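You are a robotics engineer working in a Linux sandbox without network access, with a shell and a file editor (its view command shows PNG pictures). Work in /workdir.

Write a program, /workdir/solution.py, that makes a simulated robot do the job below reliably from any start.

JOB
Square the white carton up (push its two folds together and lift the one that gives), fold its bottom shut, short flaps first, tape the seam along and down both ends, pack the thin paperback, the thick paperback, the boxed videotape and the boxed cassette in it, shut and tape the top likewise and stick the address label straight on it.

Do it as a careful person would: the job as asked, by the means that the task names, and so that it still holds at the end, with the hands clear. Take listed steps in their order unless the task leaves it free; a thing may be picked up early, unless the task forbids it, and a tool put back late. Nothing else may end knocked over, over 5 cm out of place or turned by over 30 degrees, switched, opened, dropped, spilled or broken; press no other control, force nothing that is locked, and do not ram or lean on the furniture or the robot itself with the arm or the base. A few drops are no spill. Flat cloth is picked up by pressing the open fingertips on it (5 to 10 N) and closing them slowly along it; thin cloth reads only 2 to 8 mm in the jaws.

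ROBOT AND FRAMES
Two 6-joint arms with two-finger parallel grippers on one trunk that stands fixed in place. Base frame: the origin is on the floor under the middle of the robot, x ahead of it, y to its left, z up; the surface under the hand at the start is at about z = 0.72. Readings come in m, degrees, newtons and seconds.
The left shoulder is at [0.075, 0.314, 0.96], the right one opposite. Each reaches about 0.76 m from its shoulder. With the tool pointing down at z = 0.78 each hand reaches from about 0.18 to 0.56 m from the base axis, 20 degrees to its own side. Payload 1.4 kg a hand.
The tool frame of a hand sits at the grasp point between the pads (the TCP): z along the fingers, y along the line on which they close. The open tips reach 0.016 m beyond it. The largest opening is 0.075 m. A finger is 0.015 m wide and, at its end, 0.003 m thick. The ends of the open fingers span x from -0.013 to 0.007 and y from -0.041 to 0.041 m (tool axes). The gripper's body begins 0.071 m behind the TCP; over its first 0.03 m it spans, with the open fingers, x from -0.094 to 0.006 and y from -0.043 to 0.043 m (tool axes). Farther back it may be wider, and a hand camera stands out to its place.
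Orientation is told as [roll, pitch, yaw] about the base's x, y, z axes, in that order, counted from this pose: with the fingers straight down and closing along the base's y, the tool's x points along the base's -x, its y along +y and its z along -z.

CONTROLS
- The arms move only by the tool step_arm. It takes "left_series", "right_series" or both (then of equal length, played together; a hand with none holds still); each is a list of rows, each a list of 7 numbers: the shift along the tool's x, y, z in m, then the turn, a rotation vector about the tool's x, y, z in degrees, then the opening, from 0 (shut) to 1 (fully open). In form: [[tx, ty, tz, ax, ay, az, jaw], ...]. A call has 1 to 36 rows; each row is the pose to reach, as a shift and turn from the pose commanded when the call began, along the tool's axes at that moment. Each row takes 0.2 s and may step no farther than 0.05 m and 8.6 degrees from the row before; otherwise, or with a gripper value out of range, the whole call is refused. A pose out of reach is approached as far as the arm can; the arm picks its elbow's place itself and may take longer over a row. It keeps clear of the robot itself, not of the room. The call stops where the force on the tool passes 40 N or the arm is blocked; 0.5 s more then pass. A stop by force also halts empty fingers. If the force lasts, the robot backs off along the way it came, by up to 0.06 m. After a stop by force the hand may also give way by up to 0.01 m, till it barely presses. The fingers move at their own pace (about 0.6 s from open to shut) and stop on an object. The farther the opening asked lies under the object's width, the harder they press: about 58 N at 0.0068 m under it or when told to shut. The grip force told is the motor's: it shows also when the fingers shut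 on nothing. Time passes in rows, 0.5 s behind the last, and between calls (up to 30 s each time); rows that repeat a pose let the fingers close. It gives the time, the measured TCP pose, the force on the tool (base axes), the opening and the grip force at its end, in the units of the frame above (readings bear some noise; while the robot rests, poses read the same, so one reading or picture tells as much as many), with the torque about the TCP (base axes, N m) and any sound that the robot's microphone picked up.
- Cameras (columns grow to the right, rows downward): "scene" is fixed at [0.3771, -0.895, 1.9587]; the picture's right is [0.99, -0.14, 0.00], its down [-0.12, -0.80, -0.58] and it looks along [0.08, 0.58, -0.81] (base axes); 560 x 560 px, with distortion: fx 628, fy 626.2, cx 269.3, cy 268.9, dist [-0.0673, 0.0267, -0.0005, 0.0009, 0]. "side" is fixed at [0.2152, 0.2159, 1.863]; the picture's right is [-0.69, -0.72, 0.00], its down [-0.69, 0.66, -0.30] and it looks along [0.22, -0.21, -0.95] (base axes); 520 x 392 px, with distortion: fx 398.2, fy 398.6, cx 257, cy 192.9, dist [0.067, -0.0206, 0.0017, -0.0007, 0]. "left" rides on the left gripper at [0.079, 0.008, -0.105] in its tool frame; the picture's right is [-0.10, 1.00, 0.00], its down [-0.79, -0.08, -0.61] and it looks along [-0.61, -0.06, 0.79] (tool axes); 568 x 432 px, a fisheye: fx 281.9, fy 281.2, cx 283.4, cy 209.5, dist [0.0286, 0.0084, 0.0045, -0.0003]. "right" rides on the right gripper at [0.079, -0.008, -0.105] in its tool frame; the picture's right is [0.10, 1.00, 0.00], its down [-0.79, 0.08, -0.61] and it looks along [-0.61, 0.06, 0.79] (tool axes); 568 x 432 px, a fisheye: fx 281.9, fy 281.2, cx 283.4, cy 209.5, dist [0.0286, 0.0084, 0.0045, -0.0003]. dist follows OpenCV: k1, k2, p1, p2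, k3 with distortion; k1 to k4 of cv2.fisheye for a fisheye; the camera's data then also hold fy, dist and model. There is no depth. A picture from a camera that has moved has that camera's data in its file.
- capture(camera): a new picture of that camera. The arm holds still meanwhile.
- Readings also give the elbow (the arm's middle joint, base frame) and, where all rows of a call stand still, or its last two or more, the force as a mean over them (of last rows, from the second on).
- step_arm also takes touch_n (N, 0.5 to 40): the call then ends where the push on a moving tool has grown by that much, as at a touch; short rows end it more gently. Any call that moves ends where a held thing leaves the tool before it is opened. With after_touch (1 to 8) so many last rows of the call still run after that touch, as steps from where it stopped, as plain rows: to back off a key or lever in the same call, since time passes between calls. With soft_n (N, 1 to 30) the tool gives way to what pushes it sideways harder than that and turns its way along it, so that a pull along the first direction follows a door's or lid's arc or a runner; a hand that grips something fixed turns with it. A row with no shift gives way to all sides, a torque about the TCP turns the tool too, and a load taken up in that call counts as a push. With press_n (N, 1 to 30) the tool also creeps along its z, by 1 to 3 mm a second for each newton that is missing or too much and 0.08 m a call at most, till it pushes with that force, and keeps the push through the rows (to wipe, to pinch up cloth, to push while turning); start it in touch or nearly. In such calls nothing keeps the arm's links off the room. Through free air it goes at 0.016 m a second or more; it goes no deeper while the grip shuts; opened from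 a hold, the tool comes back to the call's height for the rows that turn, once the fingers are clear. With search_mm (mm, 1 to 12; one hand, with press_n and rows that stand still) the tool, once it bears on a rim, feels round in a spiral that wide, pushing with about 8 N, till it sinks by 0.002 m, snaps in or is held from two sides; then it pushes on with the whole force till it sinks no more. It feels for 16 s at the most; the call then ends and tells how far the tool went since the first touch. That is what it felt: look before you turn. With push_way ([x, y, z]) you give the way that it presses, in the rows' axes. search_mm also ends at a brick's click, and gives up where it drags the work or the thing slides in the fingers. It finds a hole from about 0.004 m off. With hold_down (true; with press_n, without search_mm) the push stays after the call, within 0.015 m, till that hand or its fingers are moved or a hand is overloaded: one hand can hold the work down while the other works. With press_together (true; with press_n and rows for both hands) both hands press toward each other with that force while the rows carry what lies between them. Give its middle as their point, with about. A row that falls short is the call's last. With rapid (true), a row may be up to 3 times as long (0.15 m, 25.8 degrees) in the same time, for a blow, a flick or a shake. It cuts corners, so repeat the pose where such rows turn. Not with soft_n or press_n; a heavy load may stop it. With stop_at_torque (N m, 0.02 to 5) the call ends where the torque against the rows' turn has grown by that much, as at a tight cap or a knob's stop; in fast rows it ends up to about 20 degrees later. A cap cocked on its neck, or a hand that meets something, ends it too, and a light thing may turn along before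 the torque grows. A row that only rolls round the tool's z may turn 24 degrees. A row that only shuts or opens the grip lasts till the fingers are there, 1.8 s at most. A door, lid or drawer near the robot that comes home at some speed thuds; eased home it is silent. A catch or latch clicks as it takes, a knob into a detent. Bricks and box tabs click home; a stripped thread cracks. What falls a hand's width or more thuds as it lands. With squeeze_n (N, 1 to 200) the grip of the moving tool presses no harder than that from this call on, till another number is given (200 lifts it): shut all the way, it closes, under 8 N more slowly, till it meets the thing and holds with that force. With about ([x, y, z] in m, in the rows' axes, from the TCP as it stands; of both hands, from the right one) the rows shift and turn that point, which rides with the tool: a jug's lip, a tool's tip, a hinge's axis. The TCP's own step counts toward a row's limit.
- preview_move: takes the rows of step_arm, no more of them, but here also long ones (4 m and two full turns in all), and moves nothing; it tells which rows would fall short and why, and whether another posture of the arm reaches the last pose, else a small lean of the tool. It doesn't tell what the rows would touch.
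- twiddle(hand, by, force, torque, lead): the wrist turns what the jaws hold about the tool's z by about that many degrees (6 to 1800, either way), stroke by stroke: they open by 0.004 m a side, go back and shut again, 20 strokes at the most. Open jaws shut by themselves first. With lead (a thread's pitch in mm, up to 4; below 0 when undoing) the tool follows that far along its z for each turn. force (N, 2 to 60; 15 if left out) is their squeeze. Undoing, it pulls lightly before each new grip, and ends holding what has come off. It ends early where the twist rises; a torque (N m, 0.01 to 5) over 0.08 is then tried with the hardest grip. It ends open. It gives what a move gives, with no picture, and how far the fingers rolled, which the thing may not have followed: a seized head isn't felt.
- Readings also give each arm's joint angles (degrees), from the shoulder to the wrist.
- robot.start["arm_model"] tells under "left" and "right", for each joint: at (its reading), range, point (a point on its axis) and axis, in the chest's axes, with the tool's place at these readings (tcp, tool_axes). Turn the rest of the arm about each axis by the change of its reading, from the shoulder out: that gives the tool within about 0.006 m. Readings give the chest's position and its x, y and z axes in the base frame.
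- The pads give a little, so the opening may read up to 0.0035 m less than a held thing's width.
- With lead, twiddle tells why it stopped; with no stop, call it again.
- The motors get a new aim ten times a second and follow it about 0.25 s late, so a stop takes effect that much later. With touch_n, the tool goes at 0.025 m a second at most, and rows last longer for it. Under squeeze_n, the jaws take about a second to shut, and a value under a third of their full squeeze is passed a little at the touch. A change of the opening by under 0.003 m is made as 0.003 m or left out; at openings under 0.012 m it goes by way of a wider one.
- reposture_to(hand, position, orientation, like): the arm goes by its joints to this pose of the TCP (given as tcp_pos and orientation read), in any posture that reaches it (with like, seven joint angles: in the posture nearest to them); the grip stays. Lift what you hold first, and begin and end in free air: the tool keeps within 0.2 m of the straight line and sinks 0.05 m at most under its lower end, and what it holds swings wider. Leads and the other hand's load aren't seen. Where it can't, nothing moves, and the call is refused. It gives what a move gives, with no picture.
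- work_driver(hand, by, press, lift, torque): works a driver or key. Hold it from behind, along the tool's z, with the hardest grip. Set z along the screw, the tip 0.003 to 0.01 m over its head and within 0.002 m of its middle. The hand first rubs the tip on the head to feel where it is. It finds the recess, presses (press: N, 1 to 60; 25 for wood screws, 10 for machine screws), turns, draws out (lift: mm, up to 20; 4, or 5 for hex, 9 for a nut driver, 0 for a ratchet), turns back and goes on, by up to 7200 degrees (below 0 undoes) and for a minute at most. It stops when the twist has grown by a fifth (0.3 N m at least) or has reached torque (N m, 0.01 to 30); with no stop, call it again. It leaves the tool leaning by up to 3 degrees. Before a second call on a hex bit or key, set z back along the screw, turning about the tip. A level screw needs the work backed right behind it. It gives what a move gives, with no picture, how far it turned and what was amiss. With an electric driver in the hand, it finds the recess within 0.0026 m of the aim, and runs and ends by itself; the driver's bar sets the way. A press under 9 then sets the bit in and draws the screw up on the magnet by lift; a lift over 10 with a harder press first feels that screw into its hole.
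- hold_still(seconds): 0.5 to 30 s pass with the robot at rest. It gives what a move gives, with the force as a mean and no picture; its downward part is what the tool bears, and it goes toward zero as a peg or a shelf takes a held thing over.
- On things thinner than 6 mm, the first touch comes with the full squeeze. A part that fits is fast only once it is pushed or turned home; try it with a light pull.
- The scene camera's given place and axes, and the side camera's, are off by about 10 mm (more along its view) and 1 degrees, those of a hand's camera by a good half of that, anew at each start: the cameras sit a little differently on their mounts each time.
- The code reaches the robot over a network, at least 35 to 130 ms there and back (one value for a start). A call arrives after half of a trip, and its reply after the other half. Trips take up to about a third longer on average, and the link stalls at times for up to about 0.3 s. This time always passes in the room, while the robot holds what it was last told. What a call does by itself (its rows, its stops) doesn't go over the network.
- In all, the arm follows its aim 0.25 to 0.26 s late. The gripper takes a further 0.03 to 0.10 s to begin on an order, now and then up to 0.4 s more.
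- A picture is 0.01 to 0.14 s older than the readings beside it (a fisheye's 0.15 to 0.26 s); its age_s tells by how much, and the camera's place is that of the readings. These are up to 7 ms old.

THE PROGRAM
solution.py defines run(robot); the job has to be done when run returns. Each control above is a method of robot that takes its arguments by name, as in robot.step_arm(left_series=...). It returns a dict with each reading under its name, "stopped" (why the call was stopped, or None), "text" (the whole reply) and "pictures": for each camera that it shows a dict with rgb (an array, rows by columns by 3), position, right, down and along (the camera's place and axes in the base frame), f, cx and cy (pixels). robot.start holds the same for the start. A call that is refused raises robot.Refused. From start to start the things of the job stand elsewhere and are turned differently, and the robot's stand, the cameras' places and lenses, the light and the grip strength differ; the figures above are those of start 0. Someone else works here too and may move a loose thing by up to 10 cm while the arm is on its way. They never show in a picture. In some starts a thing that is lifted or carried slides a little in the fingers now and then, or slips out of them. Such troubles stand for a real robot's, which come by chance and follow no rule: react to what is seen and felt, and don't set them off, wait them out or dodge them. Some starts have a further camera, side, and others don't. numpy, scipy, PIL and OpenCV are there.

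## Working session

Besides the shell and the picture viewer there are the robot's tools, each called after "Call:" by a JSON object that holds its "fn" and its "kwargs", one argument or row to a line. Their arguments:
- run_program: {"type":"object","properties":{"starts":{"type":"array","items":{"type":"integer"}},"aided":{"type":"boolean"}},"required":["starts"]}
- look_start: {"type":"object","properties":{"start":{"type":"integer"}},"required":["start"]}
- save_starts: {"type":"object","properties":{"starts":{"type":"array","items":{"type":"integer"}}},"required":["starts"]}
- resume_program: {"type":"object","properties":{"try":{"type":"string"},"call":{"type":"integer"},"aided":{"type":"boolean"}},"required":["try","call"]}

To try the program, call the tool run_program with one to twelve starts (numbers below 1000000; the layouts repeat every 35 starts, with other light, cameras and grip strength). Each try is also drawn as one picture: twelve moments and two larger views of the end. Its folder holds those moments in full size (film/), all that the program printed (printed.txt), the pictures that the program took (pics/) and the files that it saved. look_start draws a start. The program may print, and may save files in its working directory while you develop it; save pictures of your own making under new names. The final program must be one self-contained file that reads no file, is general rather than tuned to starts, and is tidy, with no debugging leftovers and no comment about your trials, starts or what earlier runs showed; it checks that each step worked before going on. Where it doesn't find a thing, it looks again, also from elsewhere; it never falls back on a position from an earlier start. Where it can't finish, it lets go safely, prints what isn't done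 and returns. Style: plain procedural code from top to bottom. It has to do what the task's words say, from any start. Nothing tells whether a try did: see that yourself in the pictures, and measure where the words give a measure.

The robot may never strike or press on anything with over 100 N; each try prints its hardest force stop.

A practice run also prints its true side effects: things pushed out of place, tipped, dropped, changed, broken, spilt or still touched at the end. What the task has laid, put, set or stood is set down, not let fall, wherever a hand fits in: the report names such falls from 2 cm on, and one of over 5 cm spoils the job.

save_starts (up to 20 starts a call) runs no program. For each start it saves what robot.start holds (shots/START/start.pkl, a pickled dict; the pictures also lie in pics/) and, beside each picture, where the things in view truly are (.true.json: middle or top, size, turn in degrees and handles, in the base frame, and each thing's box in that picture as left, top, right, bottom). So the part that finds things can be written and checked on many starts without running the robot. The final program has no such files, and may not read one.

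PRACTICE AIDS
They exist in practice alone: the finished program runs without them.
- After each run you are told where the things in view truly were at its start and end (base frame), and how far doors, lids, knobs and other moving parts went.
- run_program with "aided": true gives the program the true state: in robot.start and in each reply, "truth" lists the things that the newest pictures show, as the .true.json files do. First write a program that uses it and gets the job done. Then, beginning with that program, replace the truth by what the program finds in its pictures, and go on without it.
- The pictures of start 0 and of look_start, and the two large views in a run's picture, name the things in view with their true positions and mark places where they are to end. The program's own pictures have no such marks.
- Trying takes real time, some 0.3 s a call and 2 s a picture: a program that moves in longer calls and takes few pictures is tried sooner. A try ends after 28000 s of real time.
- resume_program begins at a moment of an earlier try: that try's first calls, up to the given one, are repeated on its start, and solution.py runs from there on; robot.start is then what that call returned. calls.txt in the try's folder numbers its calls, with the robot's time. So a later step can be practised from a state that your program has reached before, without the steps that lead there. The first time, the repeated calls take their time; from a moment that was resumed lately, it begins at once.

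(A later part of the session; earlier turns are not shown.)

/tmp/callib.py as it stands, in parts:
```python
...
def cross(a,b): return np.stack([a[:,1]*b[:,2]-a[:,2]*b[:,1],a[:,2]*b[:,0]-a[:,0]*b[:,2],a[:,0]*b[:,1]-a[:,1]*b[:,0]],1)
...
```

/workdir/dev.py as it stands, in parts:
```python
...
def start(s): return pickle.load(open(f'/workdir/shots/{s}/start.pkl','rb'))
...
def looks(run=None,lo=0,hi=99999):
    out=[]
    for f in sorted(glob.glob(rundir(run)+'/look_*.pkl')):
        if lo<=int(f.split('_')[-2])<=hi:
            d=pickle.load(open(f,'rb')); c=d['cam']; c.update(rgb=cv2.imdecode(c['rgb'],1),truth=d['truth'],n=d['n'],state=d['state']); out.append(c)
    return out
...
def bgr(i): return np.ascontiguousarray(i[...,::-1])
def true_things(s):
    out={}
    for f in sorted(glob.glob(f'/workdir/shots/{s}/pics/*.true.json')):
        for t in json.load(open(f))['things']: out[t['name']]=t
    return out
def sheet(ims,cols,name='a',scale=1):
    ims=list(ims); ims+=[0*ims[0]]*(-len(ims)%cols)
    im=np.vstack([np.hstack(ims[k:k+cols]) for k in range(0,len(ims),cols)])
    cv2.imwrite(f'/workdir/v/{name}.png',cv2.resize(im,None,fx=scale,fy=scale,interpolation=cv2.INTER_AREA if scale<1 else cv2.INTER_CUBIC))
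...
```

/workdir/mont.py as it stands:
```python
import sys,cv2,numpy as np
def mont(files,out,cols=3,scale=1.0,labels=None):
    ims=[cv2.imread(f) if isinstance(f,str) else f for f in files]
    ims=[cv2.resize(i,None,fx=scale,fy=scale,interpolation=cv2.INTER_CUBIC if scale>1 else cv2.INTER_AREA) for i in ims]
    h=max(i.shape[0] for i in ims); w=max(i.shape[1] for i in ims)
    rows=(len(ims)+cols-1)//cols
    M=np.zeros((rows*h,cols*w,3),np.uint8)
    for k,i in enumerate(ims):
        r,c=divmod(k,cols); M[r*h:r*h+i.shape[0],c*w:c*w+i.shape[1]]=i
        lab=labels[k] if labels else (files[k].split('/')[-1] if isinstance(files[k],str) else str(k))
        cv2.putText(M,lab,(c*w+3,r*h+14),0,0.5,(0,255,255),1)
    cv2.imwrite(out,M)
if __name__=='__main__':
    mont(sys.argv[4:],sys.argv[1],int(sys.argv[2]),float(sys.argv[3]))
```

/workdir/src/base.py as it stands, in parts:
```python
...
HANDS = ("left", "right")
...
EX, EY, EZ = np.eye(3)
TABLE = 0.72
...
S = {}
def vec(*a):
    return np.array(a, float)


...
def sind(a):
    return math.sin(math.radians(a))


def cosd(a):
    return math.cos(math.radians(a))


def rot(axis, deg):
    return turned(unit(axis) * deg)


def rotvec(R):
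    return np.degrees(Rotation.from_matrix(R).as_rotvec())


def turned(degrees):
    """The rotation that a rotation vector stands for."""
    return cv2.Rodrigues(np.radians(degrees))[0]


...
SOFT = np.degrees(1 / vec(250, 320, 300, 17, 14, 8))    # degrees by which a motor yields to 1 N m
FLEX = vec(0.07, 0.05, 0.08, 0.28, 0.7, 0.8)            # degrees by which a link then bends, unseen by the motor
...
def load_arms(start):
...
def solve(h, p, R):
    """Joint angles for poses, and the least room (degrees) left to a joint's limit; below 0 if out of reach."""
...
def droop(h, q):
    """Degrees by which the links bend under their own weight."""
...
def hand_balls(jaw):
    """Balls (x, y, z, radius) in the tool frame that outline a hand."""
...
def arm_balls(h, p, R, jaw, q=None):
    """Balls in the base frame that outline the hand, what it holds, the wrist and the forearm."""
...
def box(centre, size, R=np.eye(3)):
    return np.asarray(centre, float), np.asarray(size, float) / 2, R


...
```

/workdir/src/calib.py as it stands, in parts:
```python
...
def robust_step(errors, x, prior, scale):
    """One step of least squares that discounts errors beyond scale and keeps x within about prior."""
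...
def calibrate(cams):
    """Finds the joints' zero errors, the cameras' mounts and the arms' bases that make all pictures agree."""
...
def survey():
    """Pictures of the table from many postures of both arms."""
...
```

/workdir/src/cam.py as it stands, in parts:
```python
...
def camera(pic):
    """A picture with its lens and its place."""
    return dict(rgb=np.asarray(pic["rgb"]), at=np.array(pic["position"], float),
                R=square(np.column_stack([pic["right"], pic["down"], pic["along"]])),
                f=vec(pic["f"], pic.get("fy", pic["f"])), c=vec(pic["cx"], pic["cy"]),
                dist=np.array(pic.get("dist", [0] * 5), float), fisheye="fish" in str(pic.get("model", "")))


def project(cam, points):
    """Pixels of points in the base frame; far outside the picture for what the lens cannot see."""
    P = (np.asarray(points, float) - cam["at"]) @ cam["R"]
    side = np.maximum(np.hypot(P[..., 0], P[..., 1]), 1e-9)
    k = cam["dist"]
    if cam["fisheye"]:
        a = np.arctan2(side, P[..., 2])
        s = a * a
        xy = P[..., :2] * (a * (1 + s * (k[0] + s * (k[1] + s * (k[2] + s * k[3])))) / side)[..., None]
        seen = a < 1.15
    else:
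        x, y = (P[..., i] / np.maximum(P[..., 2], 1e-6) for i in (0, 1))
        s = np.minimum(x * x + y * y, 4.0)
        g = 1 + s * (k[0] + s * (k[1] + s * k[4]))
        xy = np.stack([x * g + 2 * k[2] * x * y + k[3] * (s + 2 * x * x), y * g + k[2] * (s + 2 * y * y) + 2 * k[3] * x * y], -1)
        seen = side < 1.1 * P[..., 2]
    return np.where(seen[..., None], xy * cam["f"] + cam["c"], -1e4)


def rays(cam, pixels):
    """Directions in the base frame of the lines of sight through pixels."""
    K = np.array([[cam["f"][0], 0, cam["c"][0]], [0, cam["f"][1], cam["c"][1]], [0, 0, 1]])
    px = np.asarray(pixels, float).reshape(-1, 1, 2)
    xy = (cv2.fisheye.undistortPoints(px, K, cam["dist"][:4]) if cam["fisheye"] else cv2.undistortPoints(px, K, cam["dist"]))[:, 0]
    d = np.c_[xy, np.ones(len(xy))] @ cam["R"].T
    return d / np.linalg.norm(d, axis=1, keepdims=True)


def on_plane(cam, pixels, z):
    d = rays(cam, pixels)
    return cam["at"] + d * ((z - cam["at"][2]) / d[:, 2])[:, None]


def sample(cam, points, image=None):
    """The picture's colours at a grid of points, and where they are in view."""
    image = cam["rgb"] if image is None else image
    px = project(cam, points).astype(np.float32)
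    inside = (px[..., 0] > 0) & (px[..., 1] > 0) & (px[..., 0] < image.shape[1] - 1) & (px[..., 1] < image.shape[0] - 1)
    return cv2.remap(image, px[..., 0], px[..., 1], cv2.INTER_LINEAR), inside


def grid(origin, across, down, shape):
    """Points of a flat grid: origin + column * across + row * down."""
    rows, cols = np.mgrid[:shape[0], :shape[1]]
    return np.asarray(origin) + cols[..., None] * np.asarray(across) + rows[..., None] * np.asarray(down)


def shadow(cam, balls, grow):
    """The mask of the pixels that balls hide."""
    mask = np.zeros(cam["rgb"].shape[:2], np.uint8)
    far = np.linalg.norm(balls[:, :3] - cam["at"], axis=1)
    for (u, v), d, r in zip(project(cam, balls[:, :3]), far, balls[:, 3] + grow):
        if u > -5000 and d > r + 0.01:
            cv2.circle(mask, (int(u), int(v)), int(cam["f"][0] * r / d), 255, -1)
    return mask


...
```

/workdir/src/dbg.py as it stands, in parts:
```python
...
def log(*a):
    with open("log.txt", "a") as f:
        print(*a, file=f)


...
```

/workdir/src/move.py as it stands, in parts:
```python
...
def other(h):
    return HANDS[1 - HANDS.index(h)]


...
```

```bash
cd /workdir; cat runs/061_start*/log.txt | cut -c1-220; cat > /tmp/mkds.py <<'E'
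exec(open('/workdir/dev.py').read())
DS={}
for s in (0,6,13,20,27):
    load_arms(start(s)); C=[]
    for f in sorted(glob.glob(f'runs/060_start{s}/cap_*.pkl'))[:-1]:
        d=pickle.load(open(f,'rb')); (h,p),=d['r']['pictures'].items(); c=camera(p); st=d['state']; o=other(h); own=hand_balls(1.0)[:-7]
        q=st[h]['q']; lag=solve(h,*st[h]['aim'])[0]-q
        c.update(hand=h,q=q+droop(h,q)-FLEX/SOFT*lag,hidden=shadow(c,np.c_[st[h]['p']+own[:,:3]@st[h]['R'].T,own[:,3]],0.008)|shadow(c,arm_balls(o,st[o]['p'],st[o]['R'],1.0),0.02)); C.append(c)
    for h in HANDS: S[h].update(read=q,sent=q,lag=0*q)
    print(s,calibrate(C)); DS[s]=C
pickle.dump(DS,open('/workdir/old/survey060.pkl','wb'))
E
python3 /tmp/mkds.py; cat >> dev.py <<'E'
def surveys(*runs):
    DS=pickle.load(open('/workdir/old/survey060.pkl','rb')) if not runs else {}
    for d in sorted(sum([glob.glob(f'/workdir/runs/{r}_*/survey.pkl') for r in runs or ['*']],[])):
        run=d.split('/')[-2]; s=int(run.split('start')[1])
        if s in DS: continue
        C=looks(run)[:18]
        for c,(a,R) in zip(C,pickle.load(open(d,'rb'))): c['at'],c['R']=a,R
        DS[s]=C
    return DS
E
cat > src/see.py <<'E'


# ---------------------------------------------------------------- seeing

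PIXEL = 0.002


def from_above(cams, centre, reach, z, paint=None):
    """All pictures laid over each other on a level square; its rows run along x and its columns along y."""
    n = int(2 * reach / PIXEL) + 1
    points = grid((centre[0] - reach, centre[1] - reach, z), PIXEL * EY, PIXEL * EX, (n, n))
    total, weights = 0.0, 1e-9
    for cam in cams:
        colours, inside = sample(cam, points, paint(cam) if paint else None)
        far = ((points - cam["at"]) ** 2).sum(2)
        weight = inside * (sample(cam, points, cam["hidden"])[0] == 0) / far ** 1.5
        total, weights = total + colours.reshape(n, n, -1) * weight[..., None], weights + weight
    return (total / weights[..., None]).astype(np.float32), points
E
echo see >> src/ORDER
cat > /tmp/m.py <<'E'
exec(open('/workdir/dev.py').read())
ims=[]
for s,C in surveys().items():
    T=true_things(s)
    for name,z,r in (('boxed videotape',0.835,0.18),('blue tape gun',0.786,0.18),('address label',0.803,0.18)):
        im,P=from_above(C,T[name]['centre'],r,z); ims.append(bgr(im[::-1,::-1].astype(np.uint8)))
sheet(ims,6,scale=1.4)
E
python3 /tmp/m.py
```

```text
calibrated True [(array([ 0.5,  0.2,  0.4, -2.7,  3. , -0.7]), array([  86.5,    5.7, -113.4])), (array([ 0.7, -0. , -0.6, -3. ,  0.6, -4.7]), array([  78.4,   -4.2, -105.8]))]
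#### mark surveyed call 28 t 39.9
calibrated True [(array([-0.4,  0.4, -0.2,  3.8,  0.7,  6.9]), array([  86. ,   14.9, -106.6])), (array([ 0.4,  0.2,  0.3, -0.3, -1.7, -5.1]), array([  81.1,  -10. , -106.9]))]
#### mark surveyed call 28 t 40.7
calibrated True [(array([-0.6,  0.1,  0.6, -0.1,  0.3, -0.2]), array([  84.6,    6. , -114.3])), (array([ 0.4, -0.5, -0.3, -3.2, -2.1, -1.4]), array([ 77.7, -12.6, -99.2]))]
#### mark surveyed call 28 t 38.8
0 True
6 True
13 True
20 True
27 TrueTraceback (most recent call last):
  File "/tmp/m.py", line 6, in <module>
    im,P=from_above(C,T[name]['centre'],r,z); ims.append(bgr(im[::-1,::-1].astype(np.uint8)))
                      ~^^^^^^
KeyError: 'blue tape gun'
```

View /workdir/v/a.png

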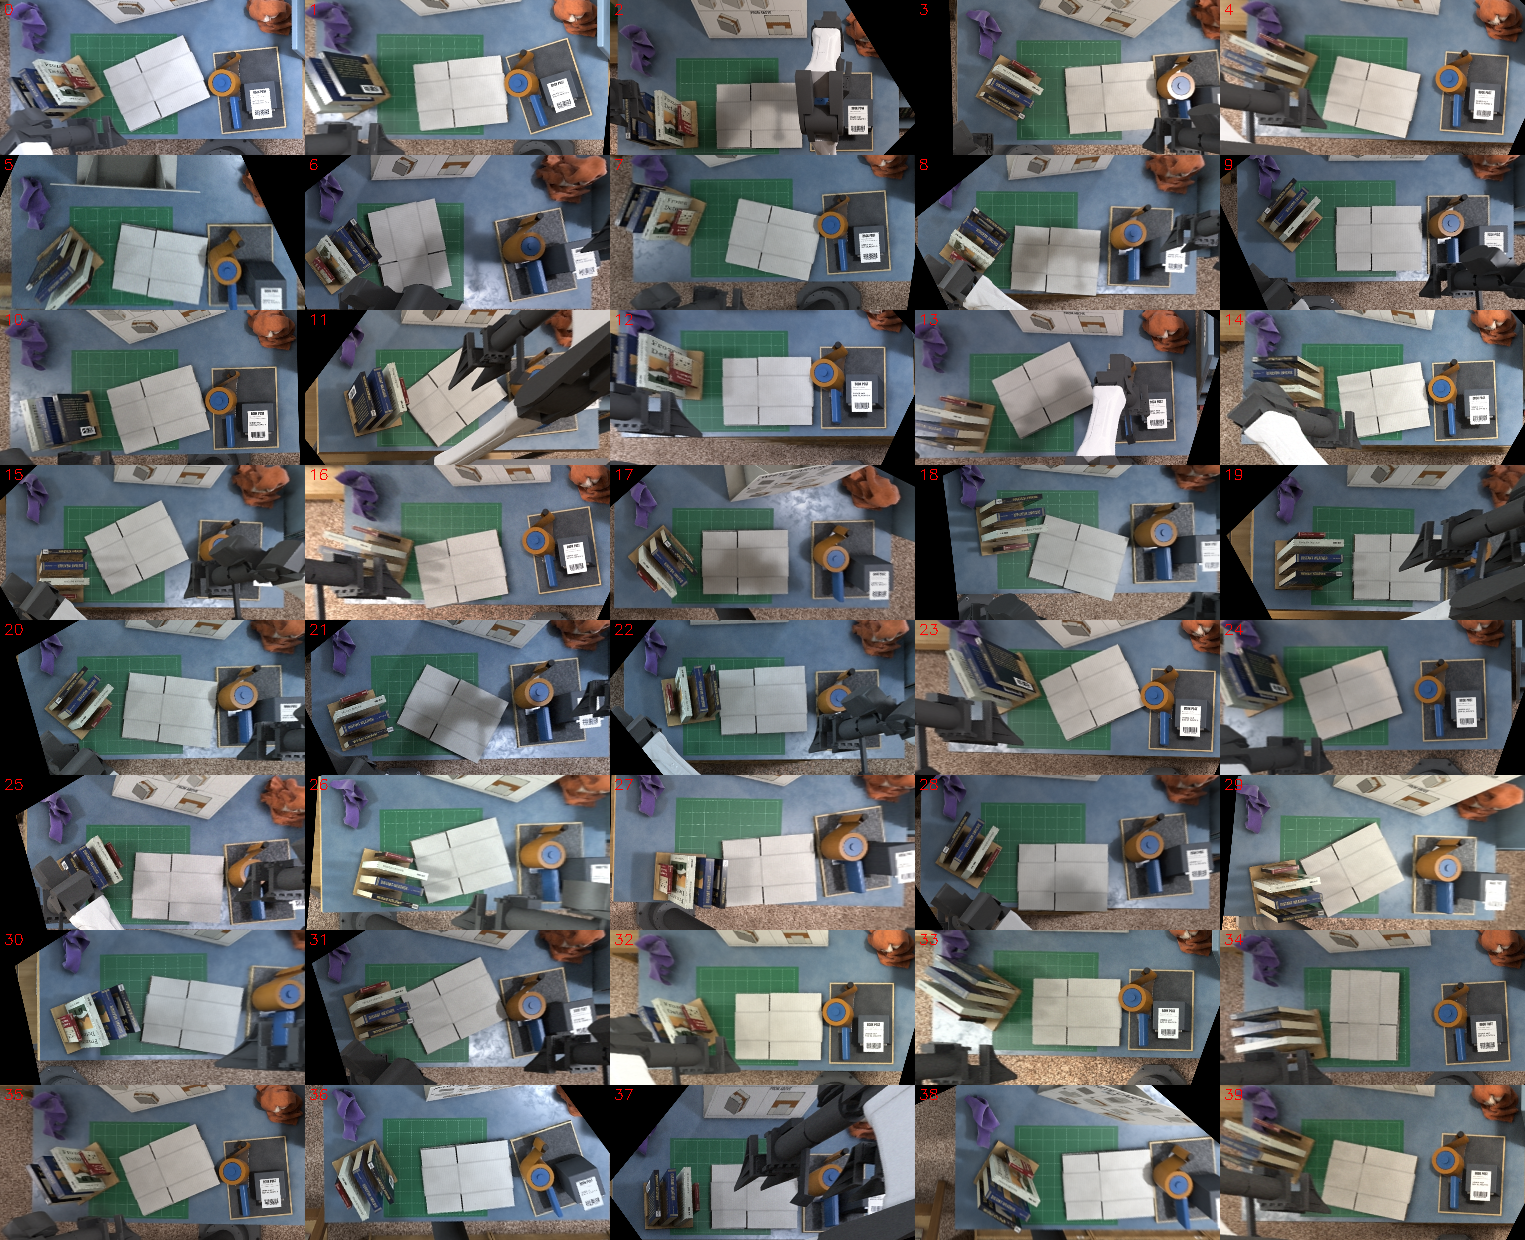

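```bash
cd /workdir; rm v/a.png; python3 - <<'E'
exec(open('/workdir/dev.py').read())
L={}
for s in range(35):
    T=true_things(s)
    if s<5: T={**true_things(s+35),**T} if np.allclose(true_things(s+35)['white carton']['centre'],T['white carton']['centre']) else T
    for f in sorted(glob.glob(f'runs/060_start{s}/cap_*.pkl')):
        for t in pickle.load(open(f,'rb'))['r'].get('truth') or []: T.setdefault(t['name'],t)
    for r in glob.glob(f'runs/061_start{s}'):
        for n,t in looks(r[5:])[-1]['truth'].items(): T.setdefault(n,t)
    L[s]=T
    miss=[n for n in ('white carton','blue tape gun','address label','boxed videotape','boxed cassette','thin paperback','thick paperback') if n not in T]
    if miss: print(s,miss)
pickle.dump(L,open('old/layouts.pkl','wb'))
E
echo "LAYOUTS=pickle.load(open('/workdir/old/layouts.pkl','rb'))" >> dev.py; sed -i 's/T=true_things(s)/T=LAYOUTS[s]/' /tmp/m.py; python3 /tmp/m.py
```

```text
3 ['blue tape gun']
4 ['blue tape gun']
5 ['white carton']
10 ['blue tape gun']
12 ['blue tape gun']
16 ['blue tape gun']
18 ['blue tape gun']
19 ['blue tape gun']
22 ['white carton']
30 ['blue tape gun']
32 ['blue tape gun']
```

View /workdir/v/a.png

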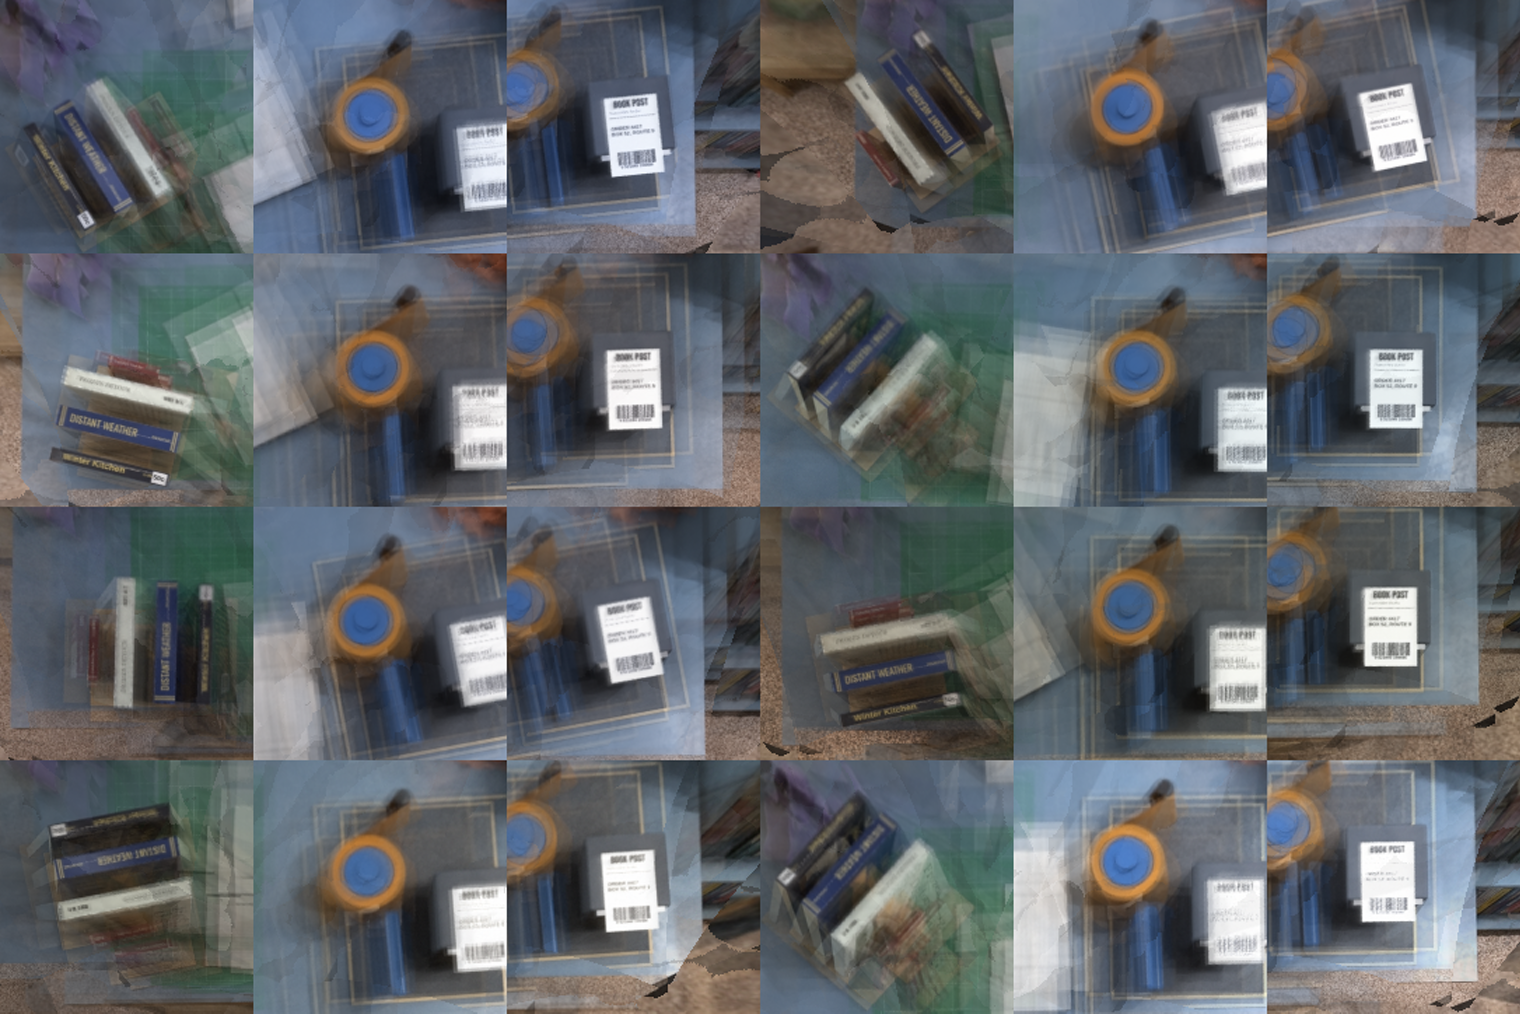

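```bash
cd /workdir; python3 - <<'E'
s=open('src/cam.py').read()
a=s.index('def project('); b=s.index('def rays(')
s=s[:a]+'''def project(cam, points):
    """Pixels of points in the base frame, for a fisheye."""
    P = (np.asarray(points, float) - cam["at"]) @ cam["R"]
    side = np.maximum(np.hypot(P[..., 0], P[..., 1]), 1e-9)
    a, k = np.arctan2(side, P[..., 2]), cam["dist"]
    s = np.minimum(a * a, 2.0)
    return P[..., :2] * (a * (1 + s * (k[0] + s * (k[1] + s * (k[2] + s * k[3])))) / side)[..., None] * cam["f"] + cam["c"]


'''+s[b:]
a=s.index('def rays('); b=s.index('def shadow(')
s=s[:a]+'''def rays(cam, pixels):
    """Directions in the base frame of the lines of sight through pixels."""
    K = np.array([[cam["f"][0], 0, cam["c"][0]], [0, cam["f"][1], cam["c"][1]], [0, 0, 1]])
    xy = cv2.fisheye.undistortPoints(np.asarray(pixels, float).reshape(-1, 1, 2), K, cam["dist"][:4])[:, 0]
    d = np.c_[xy, np.ones(len(xy))] @ cam["R"].T
    return d / np.linalg.norm(d, axis=1, keepdims=True)


def sample(cam, image, pixels):
    """An image's values at a table of pixels, and where these are in view and not hidden."""
    u, v = pixels[..., 0].astype(np.float32), pixels[..., 1].astype(np.float32)
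    hidden = cv2.remap(cam["hidden"], u, v, cv2.INTER_LINEAR, borderValue=255)
    return cv2.remap(image, u, v, cv2.INTER_LINEAR), hidden == 0


'''+s[b:]
s=s.replace('''dist=np.array(pic.get("dist", [0] * 5), float), fisheye="fish" in str(pic.get("model", "")))''','''dist=np.array(pic["dist"], float))''')
s=s.replace("if u > -5000 and d > r + 0.01:","if d > r + 0.01:")
open('src/cam.py','w').write(s)
E
cat > src/see.py <<'E'


# ---------------------------------------------------------------- finding flat shapes

def paint(cam, kind):
    """How pale, blue, warm or red the pixels of a picture are."""
    if kind not in cam:
        r, g, b = np.log(cam["rgb"].astype(np.float32) + 8).transpose(2, 0, 1)
        cam.update(pale=np.minimum(r, np.minimum(g, b)), blue=b - (r + g) / 2, warm=r - b, red=r - g)
    return cam[kind]


def from_above(cams, kind, points):
    """The pictures laid over each other at a table of points; nearer cameras count more."""
    total, weights = 0.0, 1e-9
    for cam in cams:
        values, seen = sample(cam, paint(cam, kind), project(cam, points))
        weight = seen / ((points - cam["at"]) ** 2).sum(2) ** 1.5
        total, weights = total + values * weight, weights + weight
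    return (total / weights).astype(np.float32), np.float32(weights > 1e-6)


def oblong(x, y, length, width):
    return vec(x, y) + vec([1, 1], [-1, 1], [-1, -1], [1, -1]) * vec(length, width) / 2


def disc(x, y, radius):
    return np.array([(x + radius * cosd(a), y + radius * sind(a)) for a in range(0, 360, 15)])


def contrast_at(cams, shapes, centre, reach, yaws, pixel):
    """The place and turn at which shapes (height, paint, weight, outline) stand out most, and how much."""
    n, k = round(reach / pixel), round(max(np.linalg.norm(s[3], axis=1).max() for s in shapes) / pixel) + 6
    steps = np.arange(-n - k, n + k + 1) * pixel
    score = np.zeros((len(yaws), 2 * n + 1, 2 * n + 1))
    for z, kind, weight, outline in shapes:
        values, seen = from_above(cams, kind, vec(*centre[:2], z) + steps[:, None, None] * EX + steps[:, None] * EY)
        around = cv2.GaussianBlur(values, (0, 0), 2) / np.maximum(cv2.GaussianBlur(seen, (0, 0), 2), 1e-3)
        detail = np.clip((values - around) * seen, -0.2, 0.2)
        for i, yaw in enumerate(yaws):
            corners = (outline @ rot(EZ, yaw)[:2, :2].T / pixel + k + 0.375)[:, ::-1]
            mask = cv2.fillConvexPoly(np.zeros((8 * k + 4, 8 * k + 4), np.uint8), np.int32(np.round(corners * 64)), 1, shift=4)
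            mask = cv2.resize(np.float32(mask), (2 * k + 1, 2 * k + 1), interpolation=cv2.INTER_AREA)
            edge = mask - cv2.GaussianBlur(mask, (0, 0), 2)
            score[i] += weight * cv2.matchTemplate(detail, edge / (edge * edge).sum(), cv2.TM_CCORR)
    i, x, y = np.unravel_index(score.argmax(), score.shape)
    return vec(centre[0] + (x - n) * pixel, centre[1] + (y - n) * pixel, TABLE), float(yaws[i]), float(score.max())


def find(cams, shapes, centre, reach, yaw=0, turn=180):
    """Searches coarsely and then finely; gives the place on the table, the turn and the contrast."""
    at, yaw, _ = contrast_at(cams, shapes, centre, reach, yaw + np.arange(-turn, turn + 1, 3), 0.004)
    at, yaw, _ = contrast_at(cams, shapes, at, 0.008, yaw + np.arange(-3, 3.1, 0.75), 0.002)
    return contrast_at(cams, shapes, at, 0.003, yaw + np.arange(-1, 1.1, 0.25), 0.001)


FLAT = [(0.73, "pale", 1.0, oblong(0, 0, 0.374, 0.276))] + [(0.73, "pale", -0.15, oblong(-0.035, y, 0.006, 0.07)) for y in (-0.1, 0.1)]
GUN = [(0.782, "warm", 0.3, disc(0.129, 0.027, 0.053)), (0.784, "blue", 0.3, disc(0.129, 0.027, 0.036)),
       (0.765, "blue", 1.0, oblong(0, 0, 0.122, 0.026))]
LABEL = [(0.803, "pale", 1.0, oblong(0, 0, 0.114, 0.076))]
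ITEMS = {"thin paperback": dict(size=(0.176, 0.02, 0.108), slot=-0.084, paint=("pale", -1.0)),
         "thick paperback": dict(size=(0.178, 0.03, 0.11), slot=-0.028, paint=("blue", 1.0)),
         "boxed videotape": dict(size=(0.19, 0.027, 0.105), slot=0.031, paint=("pale", 0.7)),
         "boxed cassette": dict(size=(0.109, 0.017, 0.07), slot=0.084, paint=("red", 1.0))}
RACK_FLOOR = 0.728


def spine(name, y=0.0):
    item = ITEMS[name]
    return (RACK_FLOOR + item["size"][2], *item["paint"], oblong(0, y, *item["size"][:2]))
E
cat > /tmp/t.py <<'E'
exec(open('/workdir/dev.py').read())
def wrap(a,m=360): return (a+m/2)%m-m/2
for s,C in surveys().items():
    T=LAYOUTS[s]; t0=time.time()
    f=dict(c=find(C,FLAT,(0.5,0.05),0.3),g=find(C,GUN,(0.42,-0.3),0.25),l=find(C,LABEL,(0.42,-0.4),0.25,0,90),r=find(C,[spine(n,i['slot']) for n,i in ITEMS.items()],(0.5,0.35),0.28))
    c=T['white carton']; g=T['blue tape gun']; l=T['address label']; a,b=vec(*T['thin paperback']['centre']),vec(*T['boxed cassette']['centre'])
    tr=dict(c=(vec(*c['centre'])+rot(EZ,c['yaw'])@vec(0.075,0,0),c['yaw']),g=(vec(*g['handles'][0]),g['yaw']),l=(vec(*l['centre']),l['yaw']+90),r=((a+b)/2,math.degrees(math.atan2(*(b-a)[1::-1]))-90))
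    A=np.array([tr[k][0][:2] for k in tr]); B=np.array([f[k][0][:2] for k in tr])
    a0,b0=A-A.mean(0),B-B.mean(0); th=math.degrees(math.atan2((a0[:,0]*b0[:,1]-a0[:,1]*b0[:,0]).sum(),(a0*b0).sum()))
    E=b0-a0@rot(EZ,th)[:2,:2].T
    print(s,f'{time.time()-t0:.1f}s world {th:.1f}',np.round(1000*(B-A).mean(0)),*[f"| {k} {np.round(1000*e,1)} {wrap(f[k][1]-tr[k][1]-th):.1f} c{f[k][2]:.2f}" for k,e in zip(tr,E)])
E
python3 /tmp/t.py
```

```text
0 4.7s world -0.2 [-14.  -2.] | c [-1.1 -1. ] 0.7 c0.17 | g [-2.7 -1.5] -0.6 c0.10 | l [2.7 0.7] 0.2 c0.44 | r [1.1 1.9] 1.1 c0.24
6 4.6s world -0.2 [-2.  0.] | c [-1.6  3. ] -0.6 c0.12 | g [-2.2 -1.5] 1.4 c0.09 | l [ 2.1 -0.3] 0.4 c0.40 | r [ 1.6 -1.2] 0.1 c0.43
13 4.7s world 0.0 [-14.  -1.] | c [-3.9 -0.5] 0.2 c0.16 | g [ 0.9 -0.8] -0.0 c0.11 | l [0.9 0.2] -0.0 c0.44 | r [2.1 1.2] 0.0 c0.49
20 4.7s world -0.5 [-12.  -5.] | c [-0.8  0.9] 0.8 c0.19 | g [-2.6 -1.2] -0.5 c0.13 | l [2.5 1.1] 0.5 c0.43 | r [ 0.8 -0.7] -0.8 c0.22
27 4.7s world 0.0 [-12.   3.] | c [-1.4  0.3] 0.5 c0.25 | g [-2.8 -1.3] -0.5 c0.09 | l [3.1 0.7] -0.0 c0.34 | r [1.2 0.3] 0.1 c0.40
29 4.6s world 0.3 [7. 2.] | c [-1.  -0.2] -0.8 c0.16 | g [0.1 0.2] 0.7 c0.08 | l [0.4 2. ] -0.3 c0.48 | r [ 0.6 -2. ] -0.1 c0.27
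34 4.8s world 0.7 [-13.   4.] | c [-2.   1.8] 0.5 c0.17 | g [-2.2 -1.5] -0.5 c0.12 | l [2.3 1.1] -0.2 c0.37 | r [ 1.9 -1.4] -0.1 c0.46
9 4.7s world 0.9 [-0.  8.] | c [-0.5  0.2] 0.6 c0.23 | g [-2.1 -0.6] -0.6 c0.09 | l [2.  0.9] -0.6 c0.43 | r [ 0.5 -0.6] -0.3 c0.23
```

```bash
cd /workdir; cat > src/carton.py <<'E'


# ---------------------------------------------------------------- the carton

LONG, WIDE, HIGH, FLAP, CARD = 0.22, 0.15, 0.126, 0.075, 0.0035


def carton(at, R, shear=90.0, flaps=None):
    """A carton's state. R's columns run along the seam, across it and out of the end that is worked on.
    Walls and flaps 0 and 2 are the short ones; flaps[0] are at that end; a flap is shut at 90 degrees."""
    return dict(at=np.array(at, float), R=R, shear=shear, flaps=np.zeros((2, 4)) if flaps is None else np.array(flaps, float))


def lying(centre, yaw, shear):
    d = rot(EZ, yaw) @ EX
    return carton(vec(*centre[:2], TABLE + CARD + WIDE / 2 * sind(shear)), np.column_stack([d, EZ, np.cross(d, EZ)]), shear)


def wall(c, k):
    """The middle of a wall's inner face, and the directions along it and out of it."""
    d, m, u = c["R"].T
    slant = cosd(c["shear"]) * d + sind(c["shear"]) * m
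    middle, along = ((LONG / 2 * d, slant), (WIDE / 2 * slant, -d), (-LONG / 2 * d, -slant), (-WIDE / 2 * slant, d))[k]
    return c["at"] + middle, along, np.cross(along, u)


def flap(c, k, angle, end=0):
    """The middle of a flap's hinge, and the directions along the hinge, up the flap and out of its outer face."""
    middle, along, out = wall(c, k)
    u = c["R"][:, 2] * (1, -1)[end]
    hinge = middle + u * (HIGH / 2 - (CARD, 0)[k % 2])
    return hinge, along, cosd(angle) * u - sind(angle) * out, cosd(angle) * out + sind(angle) * u


def panels(c):
    """The four walls and the eight flaps as boxes."""
    boxes = []
    for k in range(4):
        middle, along, out = wall(c, k)
        boxes.append(box(middle + out * CARD / 2, ((WIDE, LONG)[k % 2], HIGH, CARD), np.column_stack([along, c["R"][:, 2], out])))
    for end, k in np.ndindex(2, 4):
        hinge, along, up, out = flap(c, k, c["flaps"][end, k], end)
        boxes.append(box(hinge + up * FLAP / 2 + out * CARD / 2, ((WIDE - 0.006, LONG)[k % 2], FLAP, CARD), np.column_stack([along, up, out])))
    return boxes


def rims(c):
    """Points round both faces of all panels."""
    t = np.linspace(-1, 1, 9)[:-1] + 0.125
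    ring = np.r_[np.c_[t, -np.ones(8)], np.c_[np.ones(8), t], np.c_[-t, np.ones(8)], np.c_[-np.ones(8), -t]]
    ring = np.array([np.c_[ring, np.full(32, side)] for side in (-1, 1)])
    return np.concatenate([centre + (ring * half) @ R.T for centre, half, R in panels(c)])


def card_paint(cam):
    """How much the pixels of a picture look like white card, lit or in shade."""
    if "card" not in cam:
        colour = np.log(cam["rgb"].astype(np.float32) + 8) - S[cam["hand"]].get("cast", 0)
        r, g, b = np.float32(colour).transpose(2, 0, 1)
        tint = np.maximum(np.maximum(g, b) - r, r - b)
        cam["card"] = np.clip((0.42 - tint) / 0.34, 0, 1) * np.clip((np.minimum(r, b) - 3.9) / 1.2, 0, 1)
    return cam["card"]


def outline(cam, c):
    """Which rim points lie on the carton's outline in a picture, and the outline's outward normals there."""
    px = project(cam, rims(c)).reshape(-1, 4, 8, 2)
    along = np.gradient(px, axis=2)
    corners = px[:, :, :1] - along[:, :, :1] / 2
    mask = np.zeros(np.array(cam["hidden"].shape) * 2, np.uint8)
    for face in np.concatenate([corners, px], 2).reshape(len(px), -1, 2):
        cv2.fillPoly(mask, [np.int32(face * 32 + 8)], 1, shift=4)
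    mask = cv2.morphologyEx(mask, cv2.MORPH_CLOSE, np.ones((9, 9), np.uint8))
    px, along = px.reshape(-1, 2), along.reshape(-1, 2)
    normal = along[:, ::-1] * vec(1, -1) / (np.linalg.norm(along, axis=1, keepdims=True) + 1e-9)
    probes = px[:, None] + normal[:, None] * vec(-5, -0.9, 0.9, 5)[:, None]
    inside = cv2.remap(mask, *np.float32(probes * 2 + 0.5).transpose(2, 0, 1), cv2.INTER_NEAREST) > 0
    side = 1 * (inside[:, 1] & ~inside[:, 2:].any(1)) - 1 * (inside[:, 2] & ~inside[:, :2].any(1))
    which = np.flatnonzero((side != 0) & sample(cam, cam["hidden"], probes)[1].all(1))
    return which, normal[which] * side[which, None]


def varied(c, x):
    return carton(c["at"] + x[:3], turned(x[3:6]) @ c["R"], c["shear"] + x[6], c["flaps"] + x[7:].reshape(2, 4))


def fit_carton(cams, c, shift=0.02, turn=6.0, shear=3.0, flaps=(6.0, 2.0), tilt=0.3, rise=0.001, reaches=(24, 16, 10, 6, 4, 3)):
    """Moves a guess of the carton till its outline lies on the edges in the pictures; "seen" is the part that does."""
    prior = np.r_[shift, shift, rise, tilt, tilt, turn, shear, (np.zeros((4, 2)) + flaps).T.ravel()]
    x, seen = np.zeros(15), 0.0
    for reach in reaches:
        now, found, offsets = varied(c, x), [], np.arange(-reach - 2, reach + 3)
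        points = rims(now).reshape(-1, 3)
        for cam in cams:
            which, normal = outline(cam, now)
            if len(which):
                px = project(cam, points[which])
                values, clear = sample(cam, card_paint(cam), px[:, None] + normal[:, None] * offsets[:, None])
                drop = (values[:, :-2] - values[:, 2:]) * (clear[:, :-2] & clear[:, 2:])
                best = 1 + (drop * np.exp(-0.7 * (offsets[1:-1] / reach) ** 2))[:, 1:-1].argmax(1)
                before, peak, after = (drop[np.arange(len(px)), best + i] for i in (-1, 0, 1))
                offset = offsets[best + 1] + np.clip((after - before) / (4 * peak - 2 * before - 2 * after + 1e-6), -1, 1)
                found.append((cam, which, normal, (px * normal).sum(1) + offset, peak > 0.12))
        if not found:
            break

        def errors(x):
            points = rims(varied(c, x)).reshape(-1, 3)
            return np.concatenate([np.where(edge, (project(cam, points[which]) * normal).sum(1) - there, 99)
                                   for cam, which, normal, there, edge in found])
        x = robust_step(errors, x, prior, 0.4 * reach)
        seen = float(np.mean(np.abs(errors(x)) < 1.5))
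    return dict(varied(c, x), seen=seen)
E
echo carton >> src/ORDER
cat >> dev.py <<'E'
def draw(cam,c,kind=None):
    im=bgr(cam['rgb']).copy() if kind is None else cv2.cvtColor(np.uint8(card_paint(cam)*255),cv2.COLOR_GRAY2BGR)
    im[cam['hidden']>0]//=2
    w,n=outline(cam,c); px=project(cam,rims(c).reshape(-1,3))
    for p in px[w]: cv2.circle(im,(int(p[0]*16),int(p[1]*16)),16,(0,0,255),-1,shift=4)
    return im
E
cat > /tmp/t.py <<'E'
exec(open('/workdir/dev.py').read())
ims=[]
for s,C in surveys().items():
    at,yaw,_=find(C,FLAT,(0.5,0.05),0.3)
    for h in HANDS:
        P=at+rot(EZ,yaw)@vec(0,0,0)+(np.mgrid[-3:4,-3:4,0:1].reshape(3,-1).T*vec(0.05,0.035,0))@rot(EZ,yaw).T+0.01*EZ; col=[]
        for c in C:
            if c['hand']==h:
                v,ok=sample(c,c['rgb'],project(c,P[None])); col.append(np.log(v[ok]+8.))
        col=np.vstack(col); m=np.median(col,0); S[h]['cast']=m-m.mean()
        print('  ',h,np.exp(m).round(),(m-m.mean()).round(2),(col-col.mean(1,keepdims=True)).std(0).round(3),col.mean(1).std().round(2),end='')
    t0=time.time(); c0=lying(at,yaw,2); c=fit_carton(C,c0,shear=0.01,flaps=(0.01,0.01),tilt=1,rise=0.01,reaches=(8,5,3,3))
    print('\n',s,round(time.time()-t0,1),np.round(1000*(c['at']-c0['at']),1),rotvec(c['R']@c0['R'].T).round(2),round(c['seen'],2))
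    if s in(9,34): ims+=[draw(C[9],c),draw(C[9],c,1),draw(C[12],c,1)]
sheet(ims,3,scale=0.9)
E
rm -f v/a.png; python3 /tmp/t.py
```

```text
   left [203. 203. 211.] [-0.01 -0.01  0.03] [0.007 0.002 0.008] 0.18   right [180. 187. 202.] [-0.05 -0.01  0.07] [0.009 0.003 0.01 ] 0.2
 0 0.3 [ 3.2 -0.3 -4.5] [0.58 1.3  0.15] 0.85
   left [172. 164. 161.] [ 0.04 -0.01 -0.03] [0.01  0.005 0.012] 0.18   right [178. 174. 175.] [ 0.01 -0.01 -0.  ] [0.011 0.004 0.011] 0.3
 6 0.3 [ 3.7 -3.7 -4.1] [-0.19  1.78  0.15] 0.87
   left [228. 224. 223.] [ 0.01 -0.   -0.01] [0.005 0.002 0.006] 0.13   right [185. 179. 175.] [ 0.03 -0.   -0.03] [0.004 0.003 0.004] 0.1
 13 0.3 [ 5.3 -0.5 -5. ] [ 0.37  0.78 -0.55] 0.86
   left [176. 178. 176.] [-0.    0.01 -0.  ] [0.012 0.005 0.014] 0.2   right [182. 189. 188.] [-0.02  0.01  0.01] [0.009 0.004 0.011] 0.22
 20 0.3 [ 3.1 -2.9 -6.1] [-0.15  0.88 -1.07] 0.82
   left [174. 170. 172.] [ 0.01 -0.01 -0.  ] [0.01  0.006 0.01 ] 0.24   right [198. 196. 198.] [ 0.   -0.01  0.  ] [0.005 0.003 0.006] 0.2
 27 0.3 [ 2.9 -0.8 -3.7] [ 0.14  0.58 -0.72] 0.84
   left [164. 157. 147.] [ 0.05  0.01 -0.06] [0.016 0.006 0.016] 0.23   right [183. 181. 170.] [ 0.03  0.02 -0.05] [0.01  0.005 0.009] 0.19
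 29 0.3 [ 1.7  2.5 -6.7] [0.05 0.74 0.82] 0.82
   left [178. 175. 169.] [ 0.02  0.01 -0.03] [0.012 0.003 0.014] 0.25   right [202. 197. 186.] [ 0.04  0.01 -0.05] [0.01  0.005 0.01 ] 0.17
 34 0.3 [ 4.3 -2.8 -3.8] [0.78 2.4  0.24] 0.87
   left [216. 215. 215.] [ 0. -0. -0.] [0.005 0.003 0.006] 0.27   right [233. 233. 234.] [-0. -0.  0.] [0.004 0.004 0.004] 0.14
 9 0.2 [ 3.5  0.5 -3.4] [-0.08  0.26 -0.83] 0.83
```

View /workdir/v/a.png

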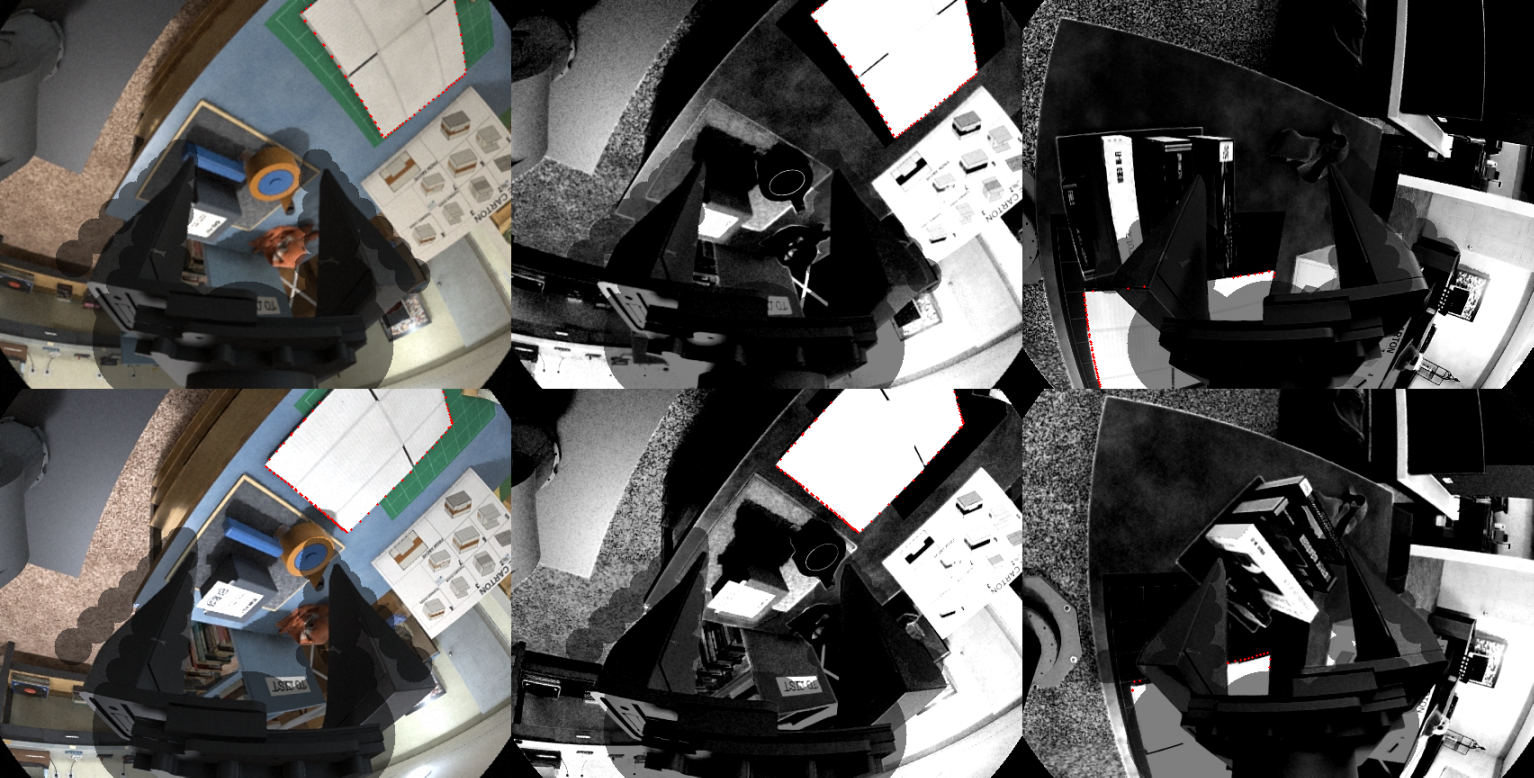

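```bash
cd /workdir; cat > /tmp/t.py <<'E'
exec(open('/workdir/dev.py').read())
def sweep(C,at,yaw,z,size,kind='pale'):
    zs=np.arange(-0.008,0.0081,0.001); out=[]
    u,v=np.mgrid[-size[0]/2:size[0]/2:0.0015,-size[1]/2:size[1]/2:0.0015]
    for dz in zs:
        P=vec(*at[:2],z+dz)+np.stack([u,v,0*u],-1)@rot(EZ,yaw).T
        im,_=from_above(C,kind,P); im=cv2.GaussianBlur(im,(0,0),0.7); out.append(((im-cv2.GaussianBlur(im,(0,0),2))**2).mean())
    out=np.array(out); i=np.clip(out.argmax(),2,len(zs)-3); p=np.polyfit(zs[i-2:i+3],out[i-2:i+3],2)
    return round(-500*p[1]/p[0],1)
for s,C in surveys().items():
    c=find(C,FLAT,(0.5,0.05),0.3); l=find(C,LABEL,(0.42,-0.4),0.25,0,90); r=find(C,[spine(n,i['slot']) for n,i in ITEMS.items()],(0.5,0.35),0.28)
    Rc=rot(EZ,c[1])
    print(s,'label',l[0][:2].round(2),sweep(C,l[0],l[1],0.803,(0.1,0.065)),'thick',r[0][:2].round(2),sweep(C,r[0]+rot(EZ,r[1])@vec(0,-0.028,0),r[1],0.838,(0.16,0.022)),
      'slits',[sweep(C,c[0]+Rc@vec(-0.035,y,0),c[1],0.7305,(0.03,0.05)) for y in (-0.1,0.1)])
E
python3 /tmp/t.py
```

```text
0 label [ 0.39 -0.49] -3.1 thick [0.46 0.33] -5.3 slits [np.float64(-2.1), np.float64(-6.1)]
6 label [ 0.38 -0.38] -3.3 thick [0.41 0.51] -4.7 slits [np.float64(-4.8), np.float64(-3.3)]
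13 label [ 0.41 -0.37] -3.2 thick [0.39 0.44] -5.1 slits [np.float64(-3.2), np.float64(-6.8)]
20 label [ 0.4  -0.46] -3.9 thick [0.48 0.32] -13.0 slits [np.float64(-3.6), np.float64(-9.8)]
27 label [ 0.48 -0.42] -5.1 thick [0.41 0.36] -4.0 slits [np.float64(-1.5), np.float64(-5.4)]
29 label [ 0.4  -0.41] -3.9 thick [0.4 0.4] -6.4 slits [np.float64(-3.6), np.float64(-7.0)]
34 label [ 0.4  -0.51] -4.1 thick [0.39 0.3 ] -4.9 slits [np.float64(-5.0), np.float64(-5.7)]
9 label [ 0.45 -0.44] -3.0 thick [0.57 0.36] -4.7 slits [np.float64(-1.2), np.float64(-3.7)]
```

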